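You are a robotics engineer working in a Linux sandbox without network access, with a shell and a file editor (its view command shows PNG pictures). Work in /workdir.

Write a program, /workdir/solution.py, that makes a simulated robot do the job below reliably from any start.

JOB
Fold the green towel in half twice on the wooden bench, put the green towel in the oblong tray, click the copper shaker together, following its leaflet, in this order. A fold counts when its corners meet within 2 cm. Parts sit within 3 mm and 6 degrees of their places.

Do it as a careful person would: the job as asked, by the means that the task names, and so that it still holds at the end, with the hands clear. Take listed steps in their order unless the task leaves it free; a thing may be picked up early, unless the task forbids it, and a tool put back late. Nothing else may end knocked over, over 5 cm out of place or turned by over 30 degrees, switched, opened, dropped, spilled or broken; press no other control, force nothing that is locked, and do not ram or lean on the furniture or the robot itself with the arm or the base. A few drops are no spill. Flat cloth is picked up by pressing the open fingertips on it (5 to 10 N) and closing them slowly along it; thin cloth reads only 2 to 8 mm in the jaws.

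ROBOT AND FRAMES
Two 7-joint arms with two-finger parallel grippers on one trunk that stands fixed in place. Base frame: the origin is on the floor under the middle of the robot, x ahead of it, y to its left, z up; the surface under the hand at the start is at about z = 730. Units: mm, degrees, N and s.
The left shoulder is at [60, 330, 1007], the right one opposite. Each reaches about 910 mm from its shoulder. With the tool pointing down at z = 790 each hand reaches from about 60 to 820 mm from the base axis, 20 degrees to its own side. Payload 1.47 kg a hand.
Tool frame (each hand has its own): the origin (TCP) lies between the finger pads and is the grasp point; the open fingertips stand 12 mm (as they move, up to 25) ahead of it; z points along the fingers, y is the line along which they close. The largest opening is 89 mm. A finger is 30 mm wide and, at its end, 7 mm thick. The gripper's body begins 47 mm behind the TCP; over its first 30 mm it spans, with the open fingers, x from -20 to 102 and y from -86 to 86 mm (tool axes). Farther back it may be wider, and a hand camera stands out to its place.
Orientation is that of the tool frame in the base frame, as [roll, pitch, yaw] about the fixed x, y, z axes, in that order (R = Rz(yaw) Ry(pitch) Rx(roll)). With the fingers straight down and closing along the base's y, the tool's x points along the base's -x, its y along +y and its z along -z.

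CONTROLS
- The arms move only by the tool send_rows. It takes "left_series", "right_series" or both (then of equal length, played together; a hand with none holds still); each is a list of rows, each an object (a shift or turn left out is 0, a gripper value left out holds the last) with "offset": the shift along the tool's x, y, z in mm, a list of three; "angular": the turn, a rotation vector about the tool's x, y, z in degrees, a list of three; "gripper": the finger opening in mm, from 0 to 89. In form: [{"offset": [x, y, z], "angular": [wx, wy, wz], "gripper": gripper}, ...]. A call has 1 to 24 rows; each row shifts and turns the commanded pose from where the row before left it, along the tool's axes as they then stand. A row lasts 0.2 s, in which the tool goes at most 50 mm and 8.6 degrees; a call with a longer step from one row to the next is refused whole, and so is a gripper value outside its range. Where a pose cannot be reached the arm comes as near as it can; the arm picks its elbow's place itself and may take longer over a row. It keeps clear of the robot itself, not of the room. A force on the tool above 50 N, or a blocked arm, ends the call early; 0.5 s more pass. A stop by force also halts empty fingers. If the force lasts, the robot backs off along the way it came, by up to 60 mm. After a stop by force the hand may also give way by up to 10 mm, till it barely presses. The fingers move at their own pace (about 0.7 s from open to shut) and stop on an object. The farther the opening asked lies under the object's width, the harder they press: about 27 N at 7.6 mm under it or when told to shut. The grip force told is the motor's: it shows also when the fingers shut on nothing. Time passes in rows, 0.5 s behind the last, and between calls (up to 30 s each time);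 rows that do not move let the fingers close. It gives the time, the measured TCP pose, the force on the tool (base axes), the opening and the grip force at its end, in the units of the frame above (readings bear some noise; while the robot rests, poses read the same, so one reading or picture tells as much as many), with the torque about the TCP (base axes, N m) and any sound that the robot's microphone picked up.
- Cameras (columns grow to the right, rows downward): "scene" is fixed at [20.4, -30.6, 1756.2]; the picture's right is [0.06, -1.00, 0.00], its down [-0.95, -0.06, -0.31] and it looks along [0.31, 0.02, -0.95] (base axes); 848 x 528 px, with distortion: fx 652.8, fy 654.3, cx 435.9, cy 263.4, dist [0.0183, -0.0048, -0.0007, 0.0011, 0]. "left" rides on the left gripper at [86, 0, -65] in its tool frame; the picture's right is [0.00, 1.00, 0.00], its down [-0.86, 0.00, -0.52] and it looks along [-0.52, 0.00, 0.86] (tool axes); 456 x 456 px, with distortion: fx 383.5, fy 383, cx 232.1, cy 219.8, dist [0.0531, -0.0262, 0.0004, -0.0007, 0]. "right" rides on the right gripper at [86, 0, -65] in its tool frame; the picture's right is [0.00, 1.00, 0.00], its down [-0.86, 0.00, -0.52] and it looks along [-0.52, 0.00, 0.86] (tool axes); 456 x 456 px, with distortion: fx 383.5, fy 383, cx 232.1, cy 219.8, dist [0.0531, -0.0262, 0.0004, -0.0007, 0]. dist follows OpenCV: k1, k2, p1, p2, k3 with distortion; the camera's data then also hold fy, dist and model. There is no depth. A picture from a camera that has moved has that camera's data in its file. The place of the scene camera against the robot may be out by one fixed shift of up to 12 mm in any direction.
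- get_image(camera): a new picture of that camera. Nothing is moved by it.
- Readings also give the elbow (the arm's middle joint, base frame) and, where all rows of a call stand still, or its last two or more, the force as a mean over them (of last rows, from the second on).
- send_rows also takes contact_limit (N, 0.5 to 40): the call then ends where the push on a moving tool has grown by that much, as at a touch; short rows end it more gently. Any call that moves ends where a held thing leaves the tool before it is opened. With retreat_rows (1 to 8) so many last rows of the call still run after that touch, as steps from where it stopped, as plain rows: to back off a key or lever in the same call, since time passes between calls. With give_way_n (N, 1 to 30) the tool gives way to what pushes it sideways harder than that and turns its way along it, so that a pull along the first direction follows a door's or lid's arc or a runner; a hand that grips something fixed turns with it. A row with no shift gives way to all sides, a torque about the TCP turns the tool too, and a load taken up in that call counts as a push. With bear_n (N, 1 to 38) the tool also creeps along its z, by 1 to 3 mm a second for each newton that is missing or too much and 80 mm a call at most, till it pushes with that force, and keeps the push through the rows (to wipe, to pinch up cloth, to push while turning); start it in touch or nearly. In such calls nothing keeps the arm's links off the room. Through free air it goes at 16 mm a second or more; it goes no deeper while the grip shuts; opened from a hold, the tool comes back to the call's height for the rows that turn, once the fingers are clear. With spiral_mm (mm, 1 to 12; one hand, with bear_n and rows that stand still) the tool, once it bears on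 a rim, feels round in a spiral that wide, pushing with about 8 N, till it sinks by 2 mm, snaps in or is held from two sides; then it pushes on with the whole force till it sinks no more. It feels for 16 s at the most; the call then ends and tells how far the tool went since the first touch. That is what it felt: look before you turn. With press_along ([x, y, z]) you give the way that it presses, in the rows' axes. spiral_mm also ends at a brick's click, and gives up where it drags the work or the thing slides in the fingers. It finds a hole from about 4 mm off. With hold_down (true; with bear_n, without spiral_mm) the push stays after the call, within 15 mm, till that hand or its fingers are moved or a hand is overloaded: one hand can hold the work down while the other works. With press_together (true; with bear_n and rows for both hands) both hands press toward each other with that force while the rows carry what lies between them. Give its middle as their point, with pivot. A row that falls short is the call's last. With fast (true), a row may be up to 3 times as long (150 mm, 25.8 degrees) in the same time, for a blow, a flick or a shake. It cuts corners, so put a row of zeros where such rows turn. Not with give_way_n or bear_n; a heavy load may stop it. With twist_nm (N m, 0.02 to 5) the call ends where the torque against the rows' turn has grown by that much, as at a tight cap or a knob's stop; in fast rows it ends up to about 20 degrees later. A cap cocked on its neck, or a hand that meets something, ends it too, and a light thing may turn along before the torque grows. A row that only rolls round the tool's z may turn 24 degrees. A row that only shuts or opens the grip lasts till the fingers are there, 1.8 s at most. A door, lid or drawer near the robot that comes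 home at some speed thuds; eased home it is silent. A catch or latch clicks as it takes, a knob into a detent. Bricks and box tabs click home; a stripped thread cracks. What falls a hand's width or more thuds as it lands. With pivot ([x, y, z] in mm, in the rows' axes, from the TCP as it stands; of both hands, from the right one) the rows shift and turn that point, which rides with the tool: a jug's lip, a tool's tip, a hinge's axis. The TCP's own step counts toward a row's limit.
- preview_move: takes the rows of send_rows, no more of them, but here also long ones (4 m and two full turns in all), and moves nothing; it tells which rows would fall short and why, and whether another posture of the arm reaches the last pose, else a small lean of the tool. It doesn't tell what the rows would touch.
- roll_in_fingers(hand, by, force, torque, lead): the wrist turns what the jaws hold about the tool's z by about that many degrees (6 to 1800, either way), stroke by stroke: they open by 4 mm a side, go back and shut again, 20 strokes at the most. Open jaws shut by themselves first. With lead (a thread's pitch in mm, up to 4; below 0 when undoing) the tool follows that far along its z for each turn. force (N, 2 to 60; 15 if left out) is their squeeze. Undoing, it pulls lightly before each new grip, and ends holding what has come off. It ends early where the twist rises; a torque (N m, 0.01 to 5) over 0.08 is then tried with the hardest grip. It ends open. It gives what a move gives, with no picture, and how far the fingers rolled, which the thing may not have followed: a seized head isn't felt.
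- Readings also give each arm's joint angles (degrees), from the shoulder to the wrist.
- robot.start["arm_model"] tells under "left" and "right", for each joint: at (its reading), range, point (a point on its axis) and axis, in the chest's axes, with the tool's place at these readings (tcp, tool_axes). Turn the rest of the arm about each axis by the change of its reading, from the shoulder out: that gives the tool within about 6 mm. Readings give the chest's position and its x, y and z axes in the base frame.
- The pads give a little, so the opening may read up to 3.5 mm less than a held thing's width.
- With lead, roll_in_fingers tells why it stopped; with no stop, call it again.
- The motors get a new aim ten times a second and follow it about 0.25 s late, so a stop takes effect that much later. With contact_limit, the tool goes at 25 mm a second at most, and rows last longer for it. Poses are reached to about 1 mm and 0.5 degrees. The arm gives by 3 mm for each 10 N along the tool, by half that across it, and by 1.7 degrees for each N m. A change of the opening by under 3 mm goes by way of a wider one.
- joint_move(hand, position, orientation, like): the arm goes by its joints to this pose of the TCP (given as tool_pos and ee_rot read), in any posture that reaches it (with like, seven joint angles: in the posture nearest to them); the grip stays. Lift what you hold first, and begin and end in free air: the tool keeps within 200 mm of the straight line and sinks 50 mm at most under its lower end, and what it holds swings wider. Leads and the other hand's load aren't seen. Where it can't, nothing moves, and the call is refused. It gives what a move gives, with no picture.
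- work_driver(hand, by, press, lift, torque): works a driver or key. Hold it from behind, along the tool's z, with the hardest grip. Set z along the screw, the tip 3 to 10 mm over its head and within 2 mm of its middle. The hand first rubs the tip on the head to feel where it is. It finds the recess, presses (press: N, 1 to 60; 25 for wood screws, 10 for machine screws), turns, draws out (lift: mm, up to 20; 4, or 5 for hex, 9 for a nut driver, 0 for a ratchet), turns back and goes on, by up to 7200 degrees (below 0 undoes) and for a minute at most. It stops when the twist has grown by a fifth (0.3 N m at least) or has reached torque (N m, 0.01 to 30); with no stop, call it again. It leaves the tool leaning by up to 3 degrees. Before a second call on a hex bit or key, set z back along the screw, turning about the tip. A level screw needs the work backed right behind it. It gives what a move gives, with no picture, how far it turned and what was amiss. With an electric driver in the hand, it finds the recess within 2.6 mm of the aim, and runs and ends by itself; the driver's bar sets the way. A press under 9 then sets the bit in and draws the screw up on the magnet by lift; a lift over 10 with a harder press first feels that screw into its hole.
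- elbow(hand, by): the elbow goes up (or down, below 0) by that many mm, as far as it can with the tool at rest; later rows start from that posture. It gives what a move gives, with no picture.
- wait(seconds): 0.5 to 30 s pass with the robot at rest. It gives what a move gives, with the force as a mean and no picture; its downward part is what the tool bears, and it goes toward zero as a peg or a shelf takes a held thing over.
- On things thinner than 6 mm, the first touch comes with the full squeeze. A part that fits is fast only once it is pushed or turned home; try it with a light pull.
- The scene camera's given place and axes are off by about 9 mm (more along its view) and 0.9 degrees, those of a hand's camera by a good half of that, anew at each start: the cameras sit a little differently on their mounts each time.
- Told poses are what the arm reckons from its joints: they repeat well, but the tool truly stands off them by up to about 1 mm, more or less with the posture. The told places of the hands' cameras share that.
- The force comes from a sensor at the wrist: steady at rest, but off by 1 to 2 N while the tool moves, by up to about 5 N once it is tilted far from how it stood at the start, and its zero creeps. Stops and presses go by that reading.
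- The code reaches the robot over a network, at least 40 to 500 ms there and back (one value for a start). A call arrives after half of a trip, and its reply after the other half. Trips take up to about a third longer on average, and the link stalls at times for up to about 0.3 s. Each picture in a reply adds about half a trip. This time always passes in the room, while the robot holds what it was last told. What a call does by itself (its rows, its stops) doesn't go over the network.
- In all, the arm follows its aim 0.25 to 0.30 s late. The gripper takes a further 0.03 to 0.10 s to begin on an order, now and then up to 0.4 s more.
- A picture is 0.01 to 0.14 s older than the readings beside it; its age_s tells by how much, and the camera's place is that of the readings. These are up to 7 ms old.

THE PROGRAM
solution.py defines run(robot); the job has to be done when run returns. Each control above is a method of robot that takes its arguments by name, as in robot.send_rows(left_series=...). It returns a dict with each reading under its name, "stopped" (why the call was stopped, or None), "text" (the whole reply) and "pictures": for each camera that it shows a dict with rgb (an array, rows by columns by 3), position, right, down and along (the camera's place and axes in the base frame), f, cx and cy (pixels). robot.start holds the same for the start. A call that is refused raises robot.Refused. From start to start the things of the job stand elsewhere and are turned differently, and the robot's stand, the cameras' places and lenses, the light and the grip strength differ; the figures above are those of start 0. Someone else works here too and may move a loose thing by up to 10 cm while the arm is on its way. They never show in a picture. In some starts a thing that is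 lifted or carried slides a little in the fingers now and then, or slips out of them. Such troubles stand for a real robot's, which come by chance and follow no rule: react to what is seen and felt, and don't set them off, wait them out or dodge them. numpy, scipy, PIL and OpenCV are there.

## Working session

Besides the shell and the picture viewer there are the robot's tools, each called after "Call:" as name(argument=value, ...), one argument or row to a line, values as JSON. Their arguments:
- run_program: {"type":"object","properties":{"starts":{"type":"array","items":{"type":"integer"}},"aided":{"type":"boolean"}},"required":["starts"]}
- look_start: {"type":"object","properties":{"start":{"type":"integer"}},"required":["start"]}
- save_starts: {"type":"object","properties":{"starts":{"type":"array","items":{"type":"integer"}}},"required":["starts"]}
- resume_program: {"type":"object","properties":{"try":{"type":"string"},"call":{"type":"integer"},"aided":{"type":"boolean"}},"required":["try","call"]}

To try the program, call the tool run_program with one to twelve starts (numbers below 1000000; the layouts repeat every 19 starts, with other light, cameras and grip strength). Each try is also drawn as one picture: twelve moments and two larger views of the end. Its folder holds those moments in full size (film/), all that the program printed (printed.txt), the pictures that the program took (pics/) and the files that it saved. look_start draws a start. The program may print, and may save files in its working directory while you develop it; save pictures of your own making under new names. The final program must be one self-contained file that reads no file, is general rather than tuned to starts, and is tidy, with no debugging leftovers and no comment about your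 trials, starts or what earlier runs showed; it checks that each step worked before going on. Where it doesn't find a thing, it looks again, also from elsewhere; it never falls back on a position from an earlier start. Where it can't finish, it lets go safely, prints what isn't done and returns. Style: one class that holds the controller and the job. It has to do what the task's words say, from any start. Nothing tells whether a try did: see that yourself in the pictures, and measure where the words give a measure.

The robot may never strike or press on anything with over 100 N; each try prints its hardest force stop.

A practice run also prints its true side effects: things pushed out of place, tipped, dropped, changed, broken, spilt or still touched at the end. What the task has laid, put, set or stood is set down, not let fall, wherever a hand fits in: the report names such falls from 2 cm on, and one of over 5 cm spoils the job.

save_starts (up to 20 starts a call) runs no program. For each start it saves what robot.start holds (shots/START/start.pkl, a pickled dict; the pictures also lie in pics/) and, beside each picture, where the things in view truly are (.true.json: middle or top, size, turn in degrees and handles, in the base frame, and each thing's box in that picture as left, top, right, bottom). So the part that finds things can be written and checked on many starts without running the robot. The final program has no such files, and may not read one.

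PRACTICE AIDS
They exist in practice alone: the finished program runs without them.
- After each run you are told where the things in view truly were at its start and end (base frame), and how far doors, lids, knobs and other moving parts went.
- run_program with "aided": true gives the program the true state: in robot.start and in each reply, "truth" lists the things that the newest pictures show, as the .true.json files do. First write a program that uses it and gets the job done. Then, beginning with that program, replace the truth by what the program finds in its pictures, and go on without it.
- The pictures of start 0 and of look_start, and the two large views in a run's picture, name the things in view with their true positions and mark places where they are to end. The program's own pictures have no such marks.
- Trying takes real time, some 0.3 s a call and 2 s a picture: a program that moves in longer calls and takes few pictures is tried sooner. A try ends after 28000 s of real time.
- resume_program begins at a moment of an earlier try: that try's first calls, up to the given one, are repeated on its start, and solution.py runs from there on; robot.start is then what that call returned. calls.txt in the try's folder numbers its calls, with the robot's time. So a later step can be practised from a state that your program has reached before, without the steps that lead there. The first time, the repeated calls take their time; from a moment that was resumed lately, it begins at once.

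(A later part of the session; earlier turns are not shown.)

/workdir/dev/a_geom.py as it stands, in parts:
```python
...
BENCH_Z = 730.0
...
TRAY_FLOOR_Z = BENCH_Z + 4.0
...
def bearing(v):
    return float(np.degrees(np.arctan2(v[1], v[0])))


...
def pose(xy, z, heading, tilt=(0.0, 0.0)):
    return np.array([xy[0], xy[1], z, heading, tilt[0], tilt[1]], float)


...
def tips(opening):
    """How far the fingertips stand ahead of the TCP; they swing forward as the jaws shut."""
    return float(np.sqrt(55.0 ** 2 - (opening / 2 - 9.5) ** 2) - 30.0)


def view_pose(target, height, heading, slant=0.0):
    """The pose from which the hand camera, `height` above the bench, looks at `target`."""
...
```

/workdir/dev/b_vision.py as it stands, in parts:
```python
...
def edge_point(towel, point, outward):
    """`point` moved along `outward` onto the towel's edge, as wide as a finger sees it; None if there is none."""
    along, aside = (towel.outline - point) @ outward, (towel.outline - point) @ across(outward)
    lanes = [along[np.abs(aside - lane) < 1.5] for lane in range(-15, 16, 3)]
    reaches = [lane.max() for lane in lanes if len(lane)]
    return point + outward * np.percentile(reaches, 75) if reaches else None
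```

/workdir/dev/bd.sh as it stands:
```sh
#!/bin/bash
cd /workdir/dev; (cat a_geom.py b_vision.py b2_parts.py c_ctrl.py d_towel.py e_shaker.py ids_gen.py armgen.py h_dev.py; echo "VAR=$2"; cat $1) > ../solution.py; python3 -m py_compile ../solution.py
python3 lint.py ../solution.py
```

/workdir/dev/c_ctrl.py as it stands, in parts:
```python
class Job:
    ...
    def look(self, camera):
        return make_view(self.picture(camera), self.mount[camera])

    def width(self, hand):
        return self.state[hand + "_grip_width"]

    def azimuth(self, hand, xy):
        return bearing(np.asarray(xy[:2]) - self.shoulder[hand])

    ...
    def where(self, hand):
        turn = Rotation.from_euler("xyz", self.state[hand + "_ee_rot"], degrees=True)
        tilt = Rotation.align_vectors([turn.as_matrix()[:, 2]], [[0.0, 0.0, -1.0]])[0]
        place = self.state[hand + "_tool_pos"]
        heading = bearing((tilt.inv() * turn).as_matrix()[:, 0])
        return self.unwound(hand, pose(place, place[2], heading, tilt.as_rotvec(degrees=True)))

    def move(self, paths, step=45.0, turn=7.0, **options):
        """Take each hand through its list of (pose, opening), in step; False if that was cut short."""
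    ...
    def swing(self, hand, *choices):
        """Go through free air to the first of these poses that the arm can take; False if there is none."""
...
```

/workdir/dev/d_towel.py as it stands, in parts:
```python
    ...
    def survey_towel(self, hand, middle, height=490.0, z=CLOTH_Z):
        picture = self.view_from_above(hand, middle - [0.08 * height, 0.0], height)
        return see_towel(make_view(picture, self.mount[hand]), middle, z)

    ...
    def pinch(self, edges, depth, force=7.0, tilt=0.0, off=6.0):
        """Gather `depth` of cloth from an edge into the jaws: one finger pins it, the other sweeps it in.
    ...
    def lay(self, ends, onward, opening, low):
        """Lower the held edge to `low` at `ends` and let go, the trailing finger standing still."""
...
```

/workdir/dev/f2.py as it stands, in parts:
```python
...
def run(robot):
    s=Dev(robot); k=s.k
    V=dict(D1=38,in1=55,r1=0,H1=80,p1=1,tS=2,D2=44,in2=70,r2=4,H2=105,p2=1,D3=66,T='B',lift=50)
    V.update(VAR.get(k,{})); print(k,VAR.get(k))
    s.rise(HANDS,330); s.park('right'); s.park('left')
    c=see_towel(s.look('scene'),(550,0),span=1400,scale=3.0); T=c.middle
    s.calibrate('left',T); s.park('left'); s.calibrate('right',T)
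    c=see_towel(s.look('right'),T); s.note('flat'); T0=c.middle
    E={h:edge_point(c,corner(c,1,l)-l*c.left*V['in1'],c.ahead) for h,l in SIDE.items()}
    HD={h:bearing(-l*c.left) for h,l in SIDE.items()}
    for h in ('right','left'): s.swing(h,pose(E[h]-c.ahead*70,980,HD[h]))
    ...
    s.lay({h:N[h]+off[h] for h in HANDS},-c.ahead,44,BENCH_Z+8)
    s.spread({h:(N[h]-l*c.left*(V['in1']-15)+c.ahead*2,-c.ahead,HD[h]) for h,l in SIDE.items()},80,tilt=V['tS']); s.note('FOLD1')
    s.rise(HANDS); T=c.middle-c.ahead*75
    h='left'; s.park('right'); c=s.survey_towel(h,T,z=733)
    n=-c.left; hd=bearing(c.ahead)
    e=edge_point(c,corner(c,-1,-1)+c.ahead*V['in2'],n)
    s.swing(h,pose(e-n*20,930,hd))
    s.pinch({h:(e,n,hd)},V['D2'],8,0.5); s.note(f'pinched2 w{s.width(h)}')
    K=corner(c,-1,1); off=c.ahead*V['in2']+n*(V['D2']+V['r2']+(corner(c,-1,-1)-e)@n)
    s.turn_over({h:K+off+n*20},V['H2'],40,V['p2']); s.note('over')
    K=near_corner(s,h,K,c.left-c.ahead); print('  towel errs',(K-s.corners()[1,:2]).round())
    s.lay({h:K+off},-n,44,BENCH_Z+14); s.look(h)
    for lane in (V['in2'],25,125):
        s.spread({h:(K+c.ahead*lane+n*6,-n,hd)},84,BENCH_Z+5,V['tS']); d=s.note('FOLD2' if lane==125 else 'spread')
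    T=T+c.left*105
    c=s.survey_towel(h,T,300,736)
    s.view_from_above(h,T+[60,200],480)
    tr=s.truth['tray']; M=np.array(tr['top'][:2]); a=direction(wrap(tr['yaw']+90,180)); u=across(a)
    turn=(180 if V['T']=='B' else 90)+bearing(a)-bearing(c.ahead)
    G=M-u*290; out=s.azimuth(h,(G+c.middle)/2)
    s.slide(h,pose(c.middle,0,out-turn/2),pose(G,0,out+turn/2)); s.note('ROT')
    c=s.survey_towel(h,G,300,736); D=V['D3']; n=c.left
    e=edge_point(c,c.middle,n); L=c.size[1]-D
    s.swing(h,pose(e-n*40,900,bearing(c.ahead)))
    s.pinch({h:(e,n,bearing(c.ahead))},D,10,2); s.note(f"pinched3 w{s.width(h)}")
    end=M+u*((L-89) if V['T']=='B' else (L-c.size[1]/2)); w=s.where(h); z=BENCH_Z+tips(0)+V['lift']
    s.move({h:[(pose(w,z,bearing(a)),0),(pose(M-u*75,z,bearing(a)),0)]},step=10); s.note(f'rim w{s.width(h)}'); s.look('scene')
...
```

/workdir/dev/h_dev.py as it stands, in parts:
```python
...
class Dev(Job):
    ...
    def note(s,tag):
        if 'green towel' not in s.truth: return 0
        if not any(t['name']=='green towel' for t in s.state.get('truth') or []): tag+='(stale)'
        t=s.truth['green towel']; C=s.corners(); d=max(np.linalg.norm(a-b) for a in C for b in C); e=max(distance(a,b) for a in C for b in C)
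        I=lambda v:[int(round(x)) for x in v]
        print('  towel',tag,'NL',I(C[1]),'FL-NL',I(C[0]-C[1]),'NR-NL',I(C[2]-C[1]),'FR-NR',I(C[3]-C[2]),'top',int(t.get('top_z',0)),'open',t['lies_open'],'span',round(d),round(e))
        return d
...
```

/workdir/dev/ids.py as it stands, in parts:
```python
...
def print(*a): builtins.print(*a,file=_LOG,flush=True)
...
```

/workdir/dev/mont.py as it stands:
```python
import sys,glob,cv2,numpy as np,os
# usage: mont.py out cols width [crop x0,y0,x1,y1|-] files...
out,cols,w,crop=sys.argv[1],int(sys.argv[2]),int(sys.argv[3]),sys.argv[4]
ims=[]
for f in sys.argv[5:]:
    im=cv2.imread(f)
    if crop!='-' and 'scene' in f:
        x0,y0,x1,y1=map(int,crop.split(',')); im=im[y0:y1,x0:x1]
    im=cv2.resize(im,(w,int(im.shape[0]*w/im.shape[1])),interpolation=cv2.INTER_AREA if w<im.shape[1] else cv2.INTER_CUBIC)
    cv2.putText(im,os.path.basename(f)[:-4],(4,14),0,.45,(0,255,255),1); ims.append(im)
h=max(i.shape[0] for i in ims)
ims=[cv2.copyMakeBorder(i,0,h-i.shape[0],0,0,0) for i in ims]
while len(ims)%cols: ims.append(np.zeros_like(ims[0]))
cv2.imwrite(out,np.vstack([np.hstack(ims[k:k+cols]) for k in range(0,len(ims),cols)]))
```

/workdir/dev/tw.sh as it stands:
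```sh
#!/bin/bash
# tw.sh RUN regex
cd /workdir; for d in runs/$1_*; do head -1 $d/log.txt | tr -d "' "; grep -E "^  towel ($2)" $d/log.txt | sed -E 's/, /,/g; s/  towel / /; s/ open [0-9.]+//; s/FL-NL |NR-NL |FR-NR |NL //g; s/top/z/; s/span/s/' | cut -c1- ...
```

View /workdir/my/a.png

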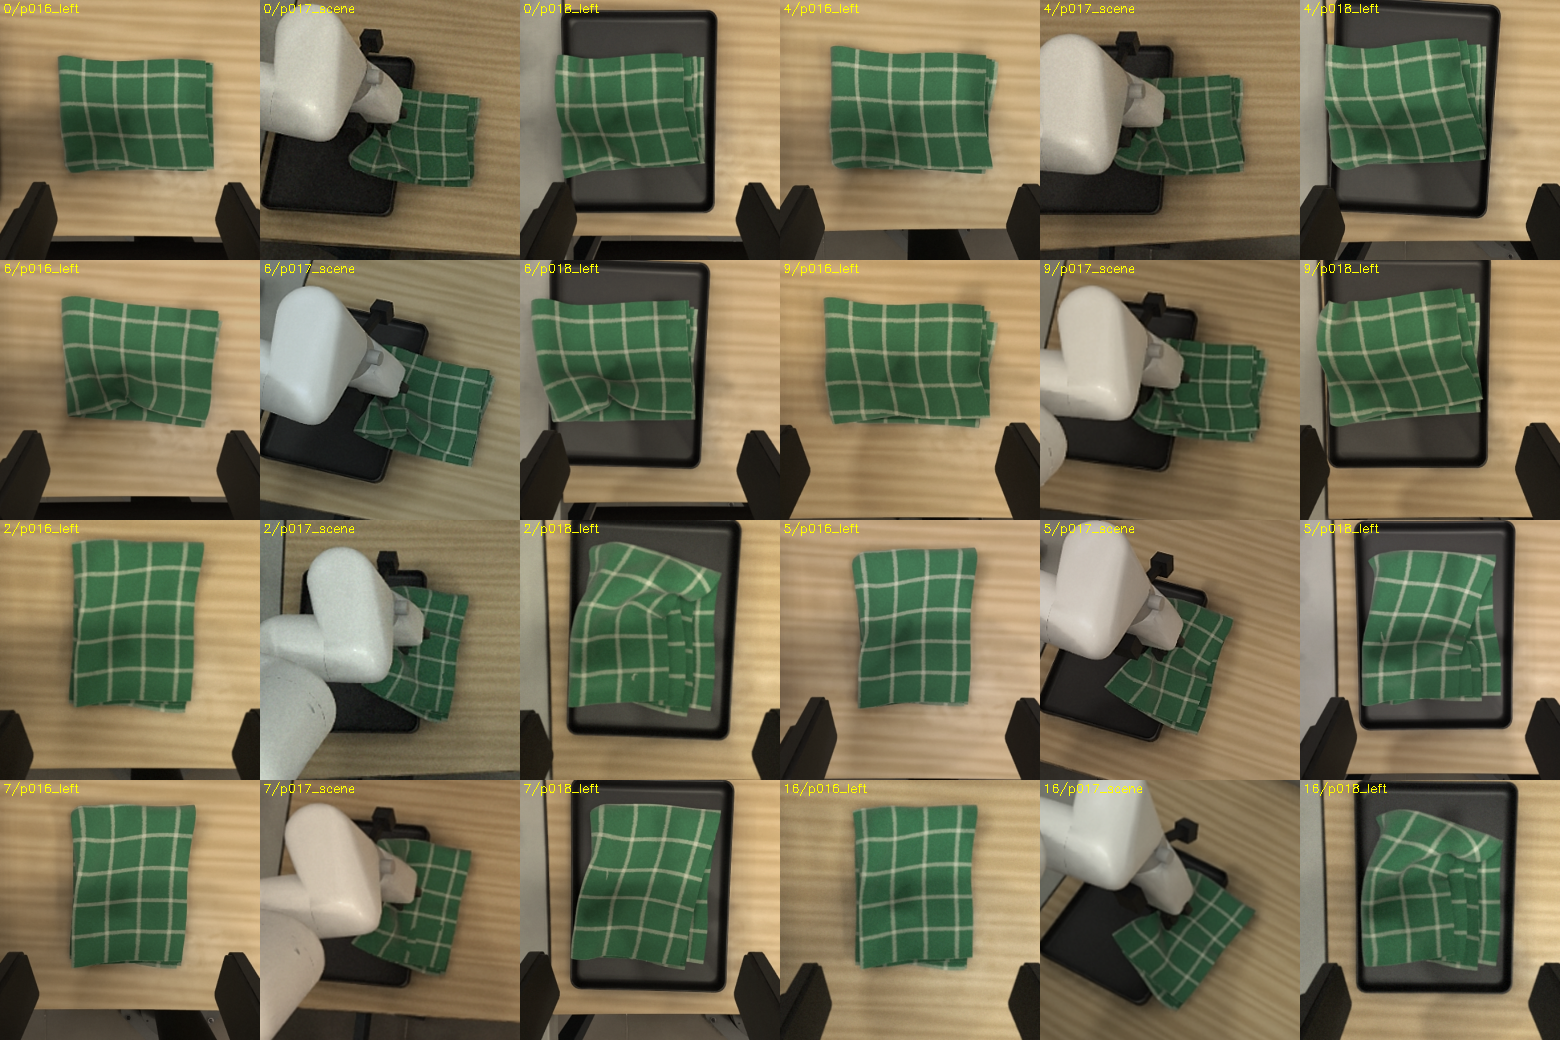

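```bash
cd /workdir
dev/tw.sh 024 'pinched[12]|errs' | cut -c1-75 | paste - - - - - | sed -E 's/z [0-9]+ s [0-9 ]+//g' | cut -c1-260; python3 dev/mont.py my/a.png 6 260 - runs/024_start{0,6,9}/p0{09,10}_*.png
```

```text
0{}	 pinched1 w2.8,3.6 [269,247,731] [279,-12,10] [-9,-423,0] [282,13,9] z 746 	 errs [ 1. -1.] [1. 1.]	 pinched2 w4.8 [259,238,731] [3,0,6] [8,-407,3] [10,4,14] 	 errs [-3. -1.]
16{T:A,in2:50,H2:80,lift:60}	 pinched1 w2.9,3.5 [371,348,731] [276,-13,11] [-12,-422,0] [284,11,10] z 74	 errs [0. 0.] [2. 2.]	 pinched2 w8.3 [355,344,731] [4,1,7] [6,-401,13] [7,10,10] 	 errs [-4.  4.]
2{T:A,lift:60,in2:60}	 pinched1 w2.8,3.2 [368,247,731] [277,-12,12] [-9,-423,0] [283,13,7] z 746 	 errs [ 1. -1.] [0. 2.]	 pinched2 w6.8 [354,243,731] [5,0,5] [6,-402,11] [0,10,7] 	 errs [-0.  1.]
4{tS:4,H2:70,H1:60}	 pinched1 w2.9,2.9 [318,247,731] [279,-12,11] [-10,-423,0] [284,14,6] z 746	 errs [-1.  1.] [-1. -0.]	 pinched2 w8.8 [303,243,731] [5,3,7] [11,-410,12] [3,8,10] 	 errs [-7.  6.]
5{T:A,tS:0,p2:0.65,H2:145,lift:70}	 pinched1 w2.7,2.7 [377,254,731] [278,-9,10] [-4,-423,0] [289,14,10] z 746 	 errs [ 1. -1.] [1. 1.]	 pinched2 w6.1 [362,249,731] [6,1,3] [5,-408,6] [8,5,7] 	 errs [ 1. -1.]
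6{in2:60,in1:45,D3:56}	 pinched1 w3.1,1.6 [285,257,731] [261,-17,8] [-12,-423,0] [265,7,0] z 746 s	 errs [ 1. -2.] [ 0. -2.]	 pinched2 w9.8 [276,242,731] [6,3,5] [-3,-403,17] [-17,27,18] 	 errs [-3.  4.]
7{T:A,tS:4,D2:38,in1:45,lift:50,D3:56}	 pinched1 w3.6,5.2 [398,355,731] [276,-30,12] [-38,-421,0] [282,-11,7] z 74	 errs [-1. -3.] [0. 0.]	 pinched2 w7.2 [382,353,731] [7,2,6] [-20,-414,1] [10,9,27] 	 errs [-0.  3.]
9{D2:52,D1:44,lift:40}	 pinched1 w4.8,7.6 [402,305,731] [271,-18,15] [-20,-422,0] [279,11,1] z 751	 errs [-0. -3.] [-0. -1.]	 pinched2 w6.9 [384,285,731] [18,8,5] [-8,-409,7] [-15,16,21] 	 errs [10.  7.]
```

View /workdir/my/a.png

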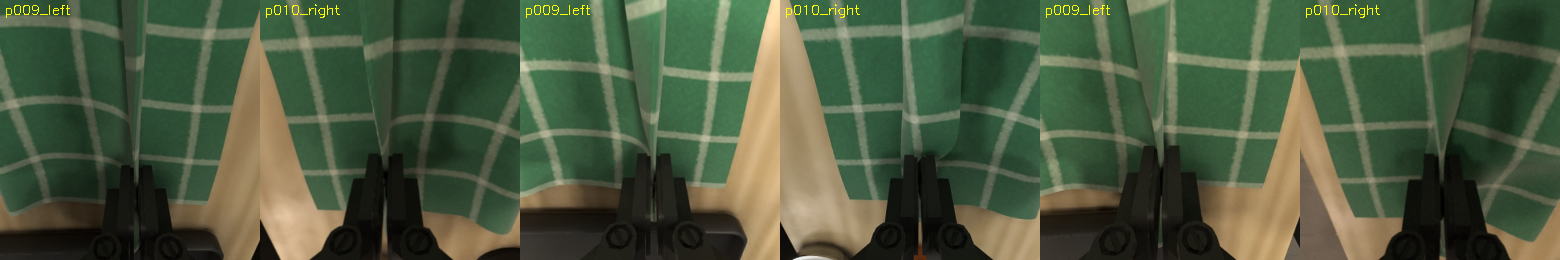

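```bash
cd /workdir/dev; python3 - <<'E'
s=open('f2.py').read()
s=s[:s.index("    turn=(180 if")]
s=s.replace("V=dict(D1=38,in1=55,r1=0,H1=80,p1=1,tS=2,D2=44,in2=70,r2=4,H2=105,p2=1,D3=66,T='B',lift=50)","V=dict(D1=38,in1=55,r1=-4,H1=70,p1=1,tS=3,D2=40,in2=65,r2=-5,H2=95,p2=1,C=[(30,-10),(40,12),(24,-10)])")
s=s.replace("off=c.ahead*V['in2']+n*","off=c.ahead*(V['in2']+2)+n*")
s+='''    s.swing('right',view_pose(M-a*60,200,-90,68.0),view_pose(M-a*60,200,s.azimuth('right',M)+180,70.0))
    n=-c.left; floor=BENCH_Z
    for D,s0 in V['C']:
        e=edge_point(c,c.middle,n); L=(e-edge_point(c,e,-n))@n-D; hd=bearing(n)+90
        s.swing(h,pose(e-n*40,900,hd))
        s.pinch({h:(e,n,hd)},D,8,3); s.note(f"pinched3 D{D} s{s0} L{L:.0f} w{s.width(h)}")
        w=s.where(h); z0=TRAY_FLOOR_Z+tips(0)+4
        s.move({h:[(pose(w[:2]-n*L*x,z0+L*y+z,hd),0) for x,y,z in((0,.2,0),(.15,.6,0),(.4,.9,0),(.55,1,50))]},step=15); s.note(f'hang w{s.width(h)}')
        rim=M-a*131; hd=bearing(a)+90
        s.move({h:[(pose(rim+a*(s0-25),z0+L+50,hd),0)]},step=15,turn=5); s.note(f'turned w{s.width(h)}'); s.look('right')
        P=[(s0-25,L+25),(s0-15,L+6),(s0+20,L-2)]+[(s0+(20-s0)*x+L*x,L*(1-x**1.5)**(1/1.5)) for x in (.3,.45,.6,.75,.87,.96)]
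        s.move({h:[(pose(rim+a*x,z0+z,hd),0) for x,z in P[:5]]},step=10); s.note('mid'); s.look('right')
        s.move({h:[(pose(rim+a*x,z0+z,hd),0) for x,z in P[5:]]},step=10)
        s.lay({h:rim+a*(L+26)},a,36,TRAY_FLOOR_Z+9); d=s.note('TRAY')
        c=s.survey_towel(h,M,300,740); n=c.ahead; floor=TRAY_FLOOR_Z
        if d>70: break
    print('  towel tray',s.truth['tray']['top'],M)
'''
open('f3.py','w').write(s)
E
./bd.sh f3.py "{0:dict(),2:dict(C=[(40,-10),(30,12),(50,-10)]),4:dict(C=[(24,12),(34,-10),(34,12)]),9:dict(C=[(34,12),(45,-10),(28,-10)]),14:dict(C=[(50,-10),(30,-25),(36,-25)]),15:dict(C=[(34,-25),(20,-10),(40,-10)])}"; python3 mock.py 0 024
```

```text
mock calls 82
```

Call:
run_program(
  starts=[0,2,4,9,14,15],
  aided=true,
)

```text
start 0: the program ran to its end; ended at 263 s after 115 calls; force stops 0; side effects: none; picture: runs/025_start0/film.png
truly, at the start (base frame, mm): green towel middle [405.0, 29.0, 731.0], its own corners [[563.0, 244.0, 731.0], [262.0, 247.0, 731.0], [254.0, -176.0, 731.0], [554.0, -179.0, 732.0]], 100% lying open; wooden bench top [499.0, -251.0, 730.0], turned 90.0 degrees; tray top [375.0, 375.0, 734.0], turned -90.0 degrees; shaker boot middle [414.0, -257.0, 739.0], turned 8.0 degrees; shaker tin middle [443.0, -345.0, 774.0], turned -84.0 degrees; strainer middle [294.0, -267.0, 737.0], turned 77.0 degrees; shaker dome middle [514.0, -225.0, 751.0], turned 74.0 degrees; shaker cap middle [264.0, -369.0, 739.0], turned -141.0 degrees; brandy middle [562.0, -430.0, 739.0], turned -90.0 degrees; blue box left front ear middle [494.0, -504.0, 731.0], turned to -0.0 degrees (shut 90.0, open 0.0); blue box inner wall middle [378.0, -451.0, 731.0], turned to 0.0 degrees (shut 90.0, open 0.0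); curacao middle [562.0, -535.0, 739.0], turned -90.0 degrees; blue box wall top middle [378.0, -478.0, 731.0], turned to -0.0 degrees (shut 90.0, open 0.0); blue box front wall middle [378.0, -505.0, 731.0], turned to -0.0 degrees (shut 90.0, open 0.0); blue box left side middle [494.0, -616.0, 731.0], turned to 0.0 degrees (shut 90.0, open 0.0); shaker leaflet middle [702.0, -170.0, 863.0], turned -90.0 degrees
truly, at the end (base frame, mm): green towel middle [344.0, 385.0, 747.0], its own corners [[301.0, 357.0, 735.0], [250.0, 303.0, 735.0], [282.0, 314.0, 742.0], [235.0, 419.0, 732.0]], 28% lying open; tray top [375.0, 375.0, 734.0], turned -90.0 degrees; shaker tin middle [443.0, -345.0, 774.0], turned -84.0 degrees; strainer middle [294.0, -267.0, 737.0], turned 77.0 degrees; oblong tray middle [375.0, 375.0, 740.0], turned -90.0 degrees; ring handle middle [355.0, 580.0, 760.0], turned 90.0 degrees; green shot cup middle [440.0, 580.0, 758.0], turned 90.0 degrees; yellow shot cup middle [520.0, 580.0, 758.0], turned 90.0 degrees; cover ring middle [355.0, 655.0, 736.0], turned 90.0 degrees; blue shot cup middle [440.0, 655.0, 758.0], turned 90.0 degrees; red shot cup middle [520.0, 655.0, 758.0], turned 90.0 degrees; foot collar middle [355.0, 730.0, 745.0], turned 90.0 degrees; orange shot cup middle [440.0, 730.0, 758.0], turned 90.0 degrees; shaker leaflet middle [702.0, -170.0, 863.0], turned -90.0 degrees; purple shot cup middle [520.0, 730.0, 758.0], turned 90.0 degrees
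truly, parts that move: blue box left front ear turns from 90 (shut) to 0 (open) degrees: -0 at the start, -0 to -0 on the way, -0 at the end; blue box inner wall turns from 90 (shut) to 0 (open) degrees: 0 at the start, 0 to 0 on the way, 0 at the end; blue box wall top turns from 90 (shut) to 0 (open) degrees: -0 at the start, -0 to -0 on the way, -0 at the end; blue box front wall turns from 90 (shut) to 0 (open) degrees: -0 at the start, -0 to -0 on the way, -0 at the end; blue box left side turns from 90 (shut) to 0 (open) degrees: 0 at the start, 0 to 0 on the way, 0 at the end; blue box right front ear turns from 90 (shut) to 0 (open) degrees: -0 at the start, -0 to -0 on the way, -0 at the end; blue box right side turns from 90 (shut) to 0 (open) degrees: 0 at the start, 0 to 0 on the way, 0 at the end

start 2: the program ran to its end; ended at 259 s after 115 calls; force stops 0; side effects: none; picture: runs/025_start2/film.png
truly, at the start (base frame, mm): green towel middle [505.0, 29.0, 731.0], its own corners [[663.0, 244.0, 731.0], [362.0, 247.0, 731.0], [354.0, -176.0, 731.0], [654.0, -179.0, 732.0]], 100% lying open; wooden bench top [599.0, -251.0, 730.0], turned 90.0 degrees; shaker boot middle [463.0, -249.0, 739.0], turned -140.0 degrees; shaker tin middle [456.0, -364.0, 774.0], turned 99.0 degrees; strainer middle [349.0, -268.0, 737.0], turned 23.0 degrees; shaker dome middle [591.0, -318.0, 751.0], turned -44.0 degrees; shaker cap middle [616.0, -224.0, 739.0], turned 118.0 degrees; blue box inner wall middle [478.0, -451.0, 731.0], turned to 0.0 degrees (shut 90.0, open 0.0); blue box wall top middle [478.0, -478.0, 731.0], turned to -0.0 degrees (shut 90.0, open 0.0); blue box right front ear middle [363.0, -504.0, 731.0], turned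 to -0.0 degrees (shut 90.0, open 0.0); blue box front wall middle [478.0, -505.0, 731.0], turned to -0.0 degrees (shut 90.0, open 0.0); blue box left front ear middle [594.0, -504.0, 731.0], turned to -0.0 degrees (shut 90.0, open 0.0); blue box right side middle [363.0, -616.0, 731.0], turned to 0.0 degrees (shut 90.0, open 0.0); brandy middle [662.0, -429.0, 739.0], turned -90.0 degrees; blue box middle [478.0, -616.0, 731.0], turned -180.0 degrees
truly, at the end (base frame, mm): green towel middle [493.0, 372.0, 739.0], its own corners [[387.0, 292.0, 735.0], [369.0, 325.0, 735.0], [438.0, 269.0, 752.0], [391.0, 312.0, 739.0]], 31% lying open; tray top [499.0, 364.0, 734.0], turned -93.0 degrees; shaker tin middle [456.0, -364.0, 774.0], turned 99.0 degrees; strainer middle [349.0, -268.0, 737.0], turned 23.0 degrees; shaker cap middle [616.0, -224.0, 739.0], turned 118.0 degrees; oblong tray middle [499.0, 364.0, 740.0], turned -93.0 degrees; ring handle middle [455.0, 580.0, 760.0], turned 90.0 degrees; green shot cup middle [540.0, 580.0, 758.0], turned 90.0 degrees; yellow shot cup middle [620.0, 580.0, 758.0], turned 90.0 degrees; cover ring middle [455.0, 655.0, 736.0], turned 90.0 degrees; blue shot cup middle [540.0, 655.0, 758.0], turned 90.0 degrees; shaker leaflet middle [781.0, -152.0, 863.0], turned -90.0 degrees; red shot cup middle [620.0, 655.0, 758.0], turned 90.0 degrees; foot collar middle [455.0, 730.0, 745.0], turned 90.0 degrees; orange shot cup middle [540.0, 730.0, 758.0], turned 90.0 degrees; purple shot cup middle [620.0, 730.0, 758.0], turned 90.0 degrees
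truly, parts that move: blue box inner wall turns from 90 (shut) to 0 (open) degrees: 0 at the start, 0 to 0 on the way, 0 at the end; blue box wall top turns from 90 (shut) to 0 (open) degrees: -0 at the start, -0 to -0 on the way, -0 at the end; blue box right front ear turns from 90 (shut) to 0 (open) degrees: -0 at the start, -0 to -0 on the way, -0 at the end; blue box front wall turns from 90 (shut) to 0 (open) degrees: -0 at the start, -0 to -0 on the way, -0 at the end; blue box left front ear turns from 90 (shut) to 0 (open) degrees: -0 at the start, -0 to -0 on the way, -0 at the end; blue box right side turns from 90 (shut) to 0 (open) degrees: 0 at the start, 0 to 0 on the way, 0 at the end; blue box back wall turns from 90 (shut) to 0 (open) degrees: -0 at the start, -0 to -0 on the way, -0 at the end

start 4: the program ran to its end; ended at 263 s after 115 calls; force stops 0; side effects: none; picture: runs/025_start4/film.png
truly, at the start (base frame, mm): green towel middle [455.0, 29.0, 731.0], its own corners [[613.0, 244.0, 731.0], [312.0, 247.0, 731.0], [304.0, -176.0, 731.0], [604.0, -179.0, 732.0]], 100% lying open; wooden bench top [549.0, -251.0, 730.0], turned 90.0 degrees; shaker boot middle [462.0, -243.0, 739.0], turned 174.0 degrees; shaker tin middle [525.0, -385.0, 774.0], turned 73.0 degrees; strainer middle [342.0, -294.0, 737.0], turned 156.0 degrees; shaker dome middle [570.0, -266.0, 751.0], turned 119.0 degrees; shaker cap middle [361.0, -215.0, 739.0], turned -96.0 degrees; shaker leaflet middle [737.0, -161.0, 863.0], turned -89.0 degrees; blue box inner wall middle [428.0, -451.0, 731.0], turned to 0.0 degrees (shut 90.0, open 0.0); blue box wall top middle [428.0, -478.0, 731.0], turned to -0.0 degrees (shut 90.0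, open 0.0); blue box front wall middle [428.0, -505.0, 731.0], turned to -0.0 degrees (shut 90.0, open 0.0); blue box left front ear middle [544.0, -504.0, 731.0], turned to -0.0 degrees (shut 90.0, open 0.0); brandy middle [612.0, -430.0, 739.0], turned -90.0 degrees; curacao middle [612.0, -535.0, 739.0], turned -90.0 degrees; blue box right front ear middle [313.0, -504.0, 731.0], turned to -0.0 degrees (shut 90.0, open 0.0); blue box middle [428.0, -616.0, 731.0], turned -180.0 degrees
truly, at the end (base frame, mm): green towel middle [426.0, 370.0, 739.0], its own corners [[304.0, 308.0, 737.0], [305.0, 313.0, 735.0], [339.0, 300.0, 742.0], [312.0, 359.0, 741.0]], 29% lying open; wooden bench top [549.0, -251.0, 730.0], turned 90.0 degrees; tray top [436.0, 363.0, 734.0], turned -94.0 degrees; shaker tin middle [525.0, -385.0, 774.0], turned 73.0 degrees; shaker dome middle [570.0, -266.0, 751.0], turned 119.0 degrees; oblong tray middle [436.0, 363.0, 740.0], turned -94.0 degrees; ring handle middle [405.0, 580.0, 760.0], turned 90.0 degrees; green shot cup middle [490.0, 580.0, 758.0], turned 90.0 degrees; yellow shot cup middle [570.0, 580.0, 758.0], turned 90.0 degrees; cover ring middle [405.0, 655.0, 736.0], turned 90.0 degrees; blue shot cup middle [490.0, 655.0, 758.0], turned 90.0 degrees; red shot cup middle [570.0, 655.0, 758.0], turned 90.0 degrees; shaker leaflet middle [737.0, -161.0, 863.0], turned -89.0 degrees; foot collar middle [405.0, 730.0, 745.0], turned 90.0 degrees; orange shot cup middle [490.0, 730.0, 758.0], turned 90.0 degrees
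truly, parts that move: blue box inner wall turns from 90 (shut) to 0 (open) degrees: 0 at the start, 0 to 0 on the way, 0 at the end; blue box wall top turns from 90 (shut) to 0 (open) degrees: -0 at the start, -0 to -0 on the way, -0 at the end; blue box front wall turns from 90 (shut) to 0 (open) degrees: -0 at the start, -0 to -0 on the way, -0 at the end; blue box left front ear turns from 90 (shut) to 0 (open) degrees: -0 at the start, -0 to -0 on the way, -0 at the end; blue box right front ear turns from 90 (shut) to 0 (open) degrees: -0 at the start, -0 to -0 on the way, -0 at the end; blue box left side turns from 90 (shut) to 0 (open) degrees: 0 at the start, 0 to 0 on the way, 0 at the end; blue box right side turns from 90 (shut) to 0 (open) degrees: 0 at the start, 0 to 0 on the way, 0 at the end; blue box right back ear turns from 90 (shut) to 0 (open) degrees: 0 at the start, 0 to 0 on the way, 0 at the end

start 9: the program ran to its end; ended at 241 s after 115 calls; force stops 0; side effects: none; picture: runs/025_start9/film.png
truly, at the start (base frame, mm): green towel middle [534.0, 84.0, 731.0], its own corners [[697.0, 295.0, 731.0], [397.0, 305.0, 731.0], [378.0, -117.0, 731.0], [678.0, -127.0, 732.0]], 100% lying open; wooden bench top [649.0, -201.0, 730.0], turned 90.0 degrees; tray top [559.0, 409.0, 734.0], turned -90.0 degrees; shaker boot middle [574.0, -214.0, 739.0], turned 88.0 degrees; shaker tin middle [545.0, -310.0, 774.0], turned -145.0 degrees; strainer middle [430.0, -239.0, 737.0], turned 93.0 degrees; shaker dome middle [692.0, -240.0, 751.0], turned 143.0 degrees; shaker cap middle [414.0, -318.0, 739.0], turned 138.0 degrees; blue box inner wall middle [528.0, -401.0, 731.0], turned to 0.0 degrees (shut 90.0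, open 0.0); blue box wall top middle [528.0, -428.0, 731.0], turned to -0.0 degrees (shut 90.0, open 0.0); blue box right front ear middle [413.0, -454.0, 731.0], turned to -0.0 degrees (shut 90.0, open 0.0); blue box front wall middle [528.0, -455.0, 731.0], turned to -0.0 degrees (shut 90.0, open 0.0); blue box left front ear middle [644.0, -454.0, 731.0], turned to -0.0 degrees (shut 90.0, open 0.0); brandy middle [712.0, -379.0, 739.0], turned -90.0 degrees; blue box right side middle [413.0, -566.0, 731.0], turned to 0.0 degrees (shut 90.0, open 0.0); blue box middle [528.0, -566.0, 731.0], turned -180.0 degrees
truly, at the end (base frame, mm): green towel middle [559.0, 418.0, 738.0], its own corners [[445.0, 350.0, 736.0], [434.0, 367.0, 735.0], [498.0, 324.0, 736.0], [452.0, 366.0, 739.0]], 30% lying open; tray top [563.0, 416.0, 734.0], turned -92.0 degrees; shaker boot middle [574.0, -214.0, 739.0], turned 88.0 degrees; shaker tin middle [545.0, -310.0, 774.0], turned -145.0 degrees; strainer middle [430.0, -239.0, 737.0], turned 93.0 degrees; shaker dome middle [692.0, -240.0, 751.0], turned 143.0 degrees; oblong tray middle [563.0, 416.0, 740.0], turned -92.0 degrees; ring handle middle [505.0, 630.0, 760.0], turned 90.0 degrees; green shot cup middle [590.0, 630.0, 758.0], turned 90.0 degrees; yellow shot cup middle [670.0, 630.0, 758.0], turned 90.0 degrees; blue shot cup middle [590.0, 705.0, 758.0], turned 90.0 degrees; cover ring middle [505.0, 705.0, 736.0], turned 90.0 degrees; red shot cup middle [670.0, 705.0, 758.0], turned 90.0 degrees; shaker leaflet middle [851.0, -105.0, 863.0], turned -90.0 degrees; foot collar middle [505.0, 780.0, 745.0], turned 90.0 degrees; orange shot cup middle [590.0, 780.0, 758.0], turned 90.0 degrees
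truly, parts that move: blue box inner wall turns from 90 (shut) to 0 (open) degrees: 0 at the start, 0 to 0 on the way, 0 at the end; blue box wall top turns from 90 (shut) to 0 (open) degrees: -0 at the start, -0 to -0 on the way, -0 at the end; blue box right front ear turns from 90 (shut) to 0 (open) degrees: -0 at the start, -0 to -0 on the way, -0 at the end; blue box front wall turns from 90 (shut) to 0 (open) degrees: -0 at the start, -0 to -0 on the way, -0 at the end; blue box left front ear turns from 90 (shut) to 0 (open) degrees: -0 at the start, -0 to -0 on the way, -0 at the end; blue box right side turns from 90 (shut) to 0 (open) degrees: 0 at the start, 0 to 0 on the way, 0 at the end; blue box right back ear turns from 90 (shut) to 0 (open) degrees: 0 at the start, 0 to 0 on the way, 0 at the end; blue box back wall turns from 90 (shut) to 0 (open) degrees: -0 at the start, -0 to -0 on the way, -0 at the end

start 14: the program ran to its end; ended at 270 s after 114 calls; force stops 0; side effects: none; picture: runs/025_start14/film.png
truly, at the start (base frame, mm): green towel middle [457.0, 92.0, 731.0], its own corners [[616.0, 305.0, 731.0], [316.0, 311.0, 731.0], [305.0, -112.0, 731.0], [604.0, -117.0, 732.0]], 100% lying open; wooden bench top [549.0, -201.0, 730.0], turned 90.0 degrees; tray top [491.0, 415.0, 734.0], turned -89.0 degrees; shaker boot middle [418.0, -222.0, 739.0], turned -20.0 degrees; shaker tin middle [519.0, -294.0, 774.0], turned 166.0 degrees; strainer middle [425.0, -321.0, 737.0], turned 69.0 degrees; shaker dome middle [523.0, -195.0, 751.0], turned -98.0 degrees; shaker cap middle [303.0, -345.0, 739.0], turned -48.0 degrees; blue box inner wall middle [428.0, -401.0, 731.0], turned to 0.0 degrees (shut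 90.0, open 0.0); blue box wall top middle [428.0, -428.0, 731.0], turned to -0.0 degrees (shut 90.0, open 0.0); blue box front wall middle [428.0, -455.0, 731.0], turned to -0.0 degrees (shut 90.0, open 0.0); blue box right front ear middle [313.0, -454.0, 731.0], turned to -0.0 degrees (shut 90.0, open 0.0); blue box left front ear middle [544.0, -454.0, 731.0], turned to -0.0 degrees (shut 90.0, open 0.0); brandy middle [612.0, -380.0, 739.0], turned -90.0 degrees
truly, at the end (base frame, mm): green towel middle [479.0, 416.0, 739.0], its own corners [[375.0, 330.0, 736.0], [362.0, 357.0, 748.0], [413.0, 332.0, 741.0], [379.0, 359.0, 739.0]], 28% lying open; tray top [492.0, 421.0, 734.0], turned -91.0 degrees; shaker boot middle [418.0, -222.0, 739.0], turned -20.0 degrees; shaker tin middle [519.0, -294.0, 774.0], turned 166.0 degrees; strainer middle [425.0, -321.0, 737.0], turned 69.0 degrees; shaker dome middle [523.0, -195.0, 751.0], turned -98.0 degrees; shaker cap middle [303.0, -345.0, 739.0], turned -48.0 degrees; oblong tray middle [492.0, 421.0, 740.0], turned -91.0 degrees; ring handle middle [405.0, 630.0, 760.0], turned 90.0 degrees; green shot cup middle [490.0, 630.0, 758.0], turned 90.0 degrees; yellow shot cup middle [570.0, 630.0, 758.0], turned 90.0 degrees; shaker leaflet middle [722.0, -86.0, 863.0], turned -90.0 degrees; blue shot cup middle [490.0, 705.0, 758.0], turned 90.0 degrees; cover ring middle [405.0, 705.0, 736.0], turned 90.0 degrees; red shot cup middle [570.0, 705.0, 758.0], turned 90.0 degrees; orange shot cup middle [490.0, 780.0, 758.0], turned 90.0 degrees
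truly, parts that move: blue box inner wall turns from 90 (shut) to 0 (open) degrees: 0 at the start, 0 to 0 on the way, 0 at the end; blue box wall top turns from 90 (shut) to 0 (open) degrees: -0 at the start, -0 to -0 on the way, -0 at the end; blue box front wall turns from 90 (shut) to 0 (open) degrees: -0 at the start, -0 to -0 on the way, -0 at the end; blue box right front ear turns from 90 (shut) to 0 (open) degrees: -0 at the start, -0 to -0 on the way, -0 at the end; blue box left front ear turns from 90 (shut) to 0 (open) degrees: -0 at the start, -0 to -0 on the way, -0 at the end; blue box right side turns from 90 (shut) to 0 (open) degrees: 0 at the start, 0 to 0 on the way, 0 at the end; blue box left side turns from 90 (shut) to 0 (open) degrees: 0 at the start, 0 to 0 on the way, 0 at the end

start 15: the program ran to its end; ended at 197 s after 83 calls; force stops 0; side effects: none; picture: runs/025_start15/film.png
truly, at the start (base frame, mm): green towel middle [585.0, 38.0, 731.0], its own corners [[743.0, 253.0, 731.0], [443.0, 256.0, 731.0], [434.0, -167.0, 731.0], [734.0, -170.0, 732.0]], 100% lying open; wooden bench top [649.0, -251.0, 730.0], turned 90.0 degrees; tray top [575.0, 367.0, 734.0], turned -90.0 degrees; shaker boot middle [668.0, -314.0, 739.0], turned 39.0 degrees; shaker tin middle [548.0, -342.0, 774.0], turned -168.0 degrees; strainer middle [408.0, -224.0, 737.0], turned 83.0 degrees; shaker dome middle [670.0, -219.0, 751.0], turned 97.0 degrees; shaker cap middle [475.0, -356.0, 739.0], turned -156.0 degrees; blue box inner wall middle [528.0, -451.0, 731.0], turned to 0.0 degrees (shut 90.0, open 0.0); blue box wall top middle [528.0, -478.0, 731.0], turned to -0.0 degrees (shut 90.0, open 0.0); blue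 box right front ear middle [413.0, -504.0, 731.0], turned to -0.0 degrees (shut 90.0, open 0.0); blue box front wall middle [528.0, -505.0, 731.0], turned to -0.0 degrees (shut 90.0, open 0.0); blue box left front ear middle [644.0, -504.0, 731.0], turned to -0.0 degrees (shut 90.0, open 0.0); brandy middle [712.0, -429.0, 739.0], turned -90.0 degrees; oblong tray middle [575.0, 367.0, 740.0], turned -90.0 degrees; blue box right side middle [413.0, -616.0, 731.0], turned to 0.0 degrees (shut 90.0, open 0.0)
truly, at the end (base frame, mm): green towel middle [553.0, 369.0, 746.0], its own corners [[519.0, 290.0, 749.0], [474.0, 332.0, 735.0], [455.0, 269.0, 747.0], [443.0, 369.0, 751.0]], 27% lying open; tray top [582.0, 384.0, 734.0], turned -92.0 degrees; shaker tin middle [548.0, -342.0, 774.0], turned -168.0 degrees; strainer middle [408.0, -224.0, 737.0], turned 83.0 degrees; oblong tray middle [582.0, 384.0, 740.0], turned -92.0 degrees; ring handle middle [505.0, 580.0, 760.0], turned 90.0 degrees; green shot cup middle [590.0, 580.0, 758.0], turned 90.0 degrees; yellow shot cup middle [670.0, 580.0, 758.0], turned 90.0 degrees; blue shot cup middle [590.0, 655.0, 758.0], turned 90.0 degrees; cover ring middle [505.0, 655.0, 736.0], turned 90.0 degrees; red shot cup middle [670.0, 655.0, 758.0], turned 90.0 degrees; shaker leaflet middle [843.0, -139.0, 863.0], turned -92.0 degrees; orange shot cup middle [590.0, 730.0, 758.0], turned 90.0 degrees; foot collar middle [505.0, 730.0, 745.0], turned 90.0 degrees; purple shot cup middle [670.0, 730.0, 758.0], turned 90.0 degrees
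truly, parts that move: blue box inner wall turns from 90 (shut) to 0 (open) degrees: 0 at the start, 0 to 0 on the way, 0 at the end; blue box wall top turns from 90 (shut) to 0 (open) degrees: -0 at the start, -0 to -0 on the way, -0 at the end; blue box right front ear turns from 90 (shut) to 0 (open) degrees: -0 at the start, -0 to -0 on the way, -0 at the end; blue box front wall turns from 90 (shut) to 0 (open) degrees: -0 at the start, -0 to -0 on the way, -0 at the end; blue box left front ear turns from 90 (shut) to 0 (open) degrees: -0 at the start, -0 to -0 on the way, -0 at the end; blue box right side turns from 90 (shut) to 0 (open) degrees: 0 at the start, 0 to 0 on the way, 0 at the end; blue box right back ear turns from 90 (shut) to 0 (open) degrees: 0 at the start, 0 to 0 on the way, 0 at the end
```

```bash
cd /workdir; dev/tw.sh 025 'FOLD|pinched3|turned|TRAY|tray'; python3 dev/mont.py my/a.png 6 250 - runs/025_start{0,2,4,9,14,15}/p0{16,17,18}_*.png
```

```text
0{}
 FOLD1 [257,246,731] [2,4,6] [-8,-420,0] [0,8,6] z 747 s 424 424
 FOLD2 [260,243,731] [2,3,2] [-6,1,7] [1,5,-5] z 753 s 10 8
 pinched3 D30 s-10 L187 w6.4 [258,245,731] [2,3,2] [-6,-1,7] [1,6,-5] z 777 s 10 9
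 turned w2.8 [198,292,786] [-26,-10,11] [-57,53,26] [43,-50,-17] z 995 s 82 78
 TRAY [271,285,735] [2,-6,15] [12,3,8] [-12,6,-2] z 770 s 18 15
 pinched3 D40 s12 L172 w7.2 [271,285,735] [2,-6,13] [14,4,6] [-13,5,-2] z 776 s 18 16
 turned w4.0 [221,285,769] [-29,-1,21] [-40,22,37] [20,-4,-16] z 991 s 59 46
 TRAY [256,284,735] [18,-9,22] [27,12,5] [-14,6,-1] z 778 s 33 30
 pinched3 D24 s-10 L192 w3.6 [256,285,735] [17,-10,22] [28,11,4] [-15,6,0] z 778 s 33 30
 turned w2.0 [200,310,763] [99,47,-28] [-8,24,30] [-23,107,-62] z 993 s 155 155
 TRAY [250,303,735] [51,54,0] [32,11,7] [-47,105,-10] z 786 s 117 117
 tray [375.0,375.0,734.0] [375. 375.]
14{C:[(50,-10),(30,-25),(36,-25)]}
 FOLD1 [310,309,731] [3,1,6] [-12,-420,0] [1,5,6] z 746 s 421 421
 FOLD2 [313,301,731] [1,1,1] [0,3,7] [4,11,-5] z 765 s 15 15
 pinched3 D50 s-10 L170 w4.3 [316,303,731] [2,1,1] [0,3,7] [4,12,-5] z 766 s 16 16
 turned w3.7 [358,339,783] [-27,-2,3] [-38,14,17] [14,9,-18] z 990 s 44 40
 TRAY [392,331,735] [2,-1,5] [10,20,6] [-14,7,-1] z 766 s 29 29
 pinched3 D30 s-25 L175 w4.3 [393,330,735] [1,-1,5] [14,21,6] [-15,7,-1] z 765 s 29 29
 turned w4.0 [324,359,758] [-23,-15,14] [-27,0,38] [9,11,-18] z 986 s 47 27
 TRAY [368,353,735] [9,-15,5] [29,4,6] [-15,9,-3] z 773 s 30 29
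 pinched3 D36 s-25 L169 w4.3 [368,353,735] [8,-15,4] [34,1,7] [-20,12,-4] z 774 s 35 34
 turned w4.0 [331,364,749] [-29,-24,20] [-43,-24,63] [23,25,-37] z 982 s 80 49
 TRAY [362,357,748] [13,-27,-12] [51,-25,-7] [-34,27,-2] z 764 s 57 57
 tray [492.0,421.0,734.0] [492. 421.]
15{C:[(34,-25),(20,-10),(40,-10)]}
 FOLD1 [459,244,731] [17,6,4] [-136,-382,-47] [50,-9,56] z 750 s 420 417
 FOLD2 [464,264,731] [12,5,0] [-29,-24,27] [64,47,0] z 764 s 79 79
 pinched3 D34 s-25 L154 w6.1 [460,267,731] [15,4,0] [-28,-24,26] [67,44,1] z 772 s 80 80
 turned w2.7 [431,335,776] [-27,-41,49] [-33,-74,6] [13,102,-31] z 976 s 107 103
 TRAY [474,332,735] [45,-42,14] [-19,-63,12] [-12,100,4] z 775 s 110 110
 tray [582.0,384.0,734.0] [582. 384.]
2{C:[(40,-10),(30,12),(50,-10)]}
 FOLD1 [354,246,731] [3,2,5] [-7,-421,0] [2,7,5] z 747 s 423 423
 FOLD2 [355,247,731] [2,3,3] [-3,0,7] [3,4,-2] z 765 s 8 6
 pinched3 D40 s-10 L174 w8.8 [351,244,731] [3,3,3] [-2,0,7] [2,4,-2] z 767 s 7 6
 turned w3.2 [354,306,764] [-20,4,-7] [-50,-14,34] [29,31,-32] z 984 s 62 52
 TRAY [376,300,735] [-6,2,3] [31,-23,2] [-30,39,4] z 766 s 49 49
 pinched3 D30 s12 L182 w8.4 [376,300,735] [-6,2,3] [31,-23,2] [-29,39,4] z 765 s 49 49
 turned w3.2 [366,318,763] [-25,-10,3] [-44,-43,57] [20,52,-47] z 990 s 84 62
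 TRAY [381,309,735] [-1,-3,2] [44,-38,7] [-38,55,-1] z 764 s 67 67
 pinched3 D50 s-10 L167 w8.0 [382,309,735] [-1,-4,2] [46,-38,2] [-39,54,3] z 769 s 67 67
 turned w3.6 [348,339,760] [-29,-37,15] [-35,-64,69] [9,47,-50] z 987 s 100 73
 TRAY [369,325,735] [18,-33,0] [69,-56,17] [-47,43,-13] z 764 s 90 89
 tray [499.0,364.0,734.0] [499. 364.]
4{C:[(24,12),(34,-10),(34,12)]}
 FOLD1 [304,246,731] [2,4,5] [-7,-421,0] [-2,9,6] z 748 s 425 425
 FOLD2 [306,245,731] [2,4,1] [-4,3,7] [0,6,-6] z 759 s 10 10
 pinched3 D24 s12 L195 w6.8 [306,244,731] [2,4,1] [-5,3,7] [0,6,-6] z 775 s 10 10
 turned w2.3 [303,294,788] [-34,1,-3] [-65,18,20] [38,13,-25] z 997 s 70 67
 TRAY [349,286,735] [-20,3,1] [-6,2,6] [-17,28,-2] z 763 s 38 38
 pinched3 D34 s-10 L180 w7.5 [349,287,735] [-20,2,0] [-5,1,6] [-18,29,-2] z 767 s 38 38
 turned w3.6 [296,325,768] [-39,-3,-2] [-50,-13,27] [20,43,-23] z 990 s 58 52
 TRAY [309,308,735] [0,-6,2] [22,-8,6] [-17,40,0] z 769 s 43 43
 pinched3 D34 s12 L178 w5.6 [310,309,735] [-1,-6,2] [25,-9,5] [-21,41,1] z 769 s 46 46
 turned w3.2 [290,332,759] [-15,-11,3] [-32,-22,46] [5,61,-32] z 993 s 69 61
 TRAY [305,313,735] [-1,-5,2] [34,-13,7] [-27,59,-1] z 765 s 65 65
 tray [436.0,363.0,734.0] [428. 364.]
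9{C:[(34,12),(45,-10),(28,-10)]}
 FOLD1 [388,306,731] [1,2,6] [-20,-421,0] [1,8,6] z 748 s 424 424
 FOLD2 [389,304,731] [0,2,2] [-4,-7,5] [-2,5,-1] z 760 s 10 10
 pinched3 D34 s12 L178 w7.1 [389,305,731] [0,2,2] [-4,-7,5] [-2,5,-1] z 761 s 10 10
 turned w3.2 [453,365,769] [-28,-11,-4] [-41,-5,21] [3,9,-18] z 984 s 46 41
 TRAY [457,362,735] [-23,-15,3] [0,-9,7] [-17,11,-2] z 760 s 28 27
 pinched3 D45 s-10 L162 w6.4 [458,362,735] [-23,-15,3] [0,-10,7] [-17,12,-2] z 771 s 28 27
 turned w4.3 [419,366,770] [-26,-17,-8] [-40,-16,27] [15,14,-25] z 979 s 51 43
 TRAY [429,351,741] [10,-12,-3] [40,-14,0] [-24,18,-2] z 764 s 42 42
 pinched3 D28 s-10 L189 w9.7 [429,351,738] [10,-12,-1] [40,-15,3] [-24,19,-2] z 764 s 43 43
 turned w7.1 [406,373,759] [-15,-17,9] [-46,-32,66] [29,28,-48] z 994 s 87 56
 TRAY [434,367,735] [11,-17,1] [64,-43,1] [-46,42,3] z 762 s 77 77
 tray [563.0,416.0,734.0] [561. 416.]
```

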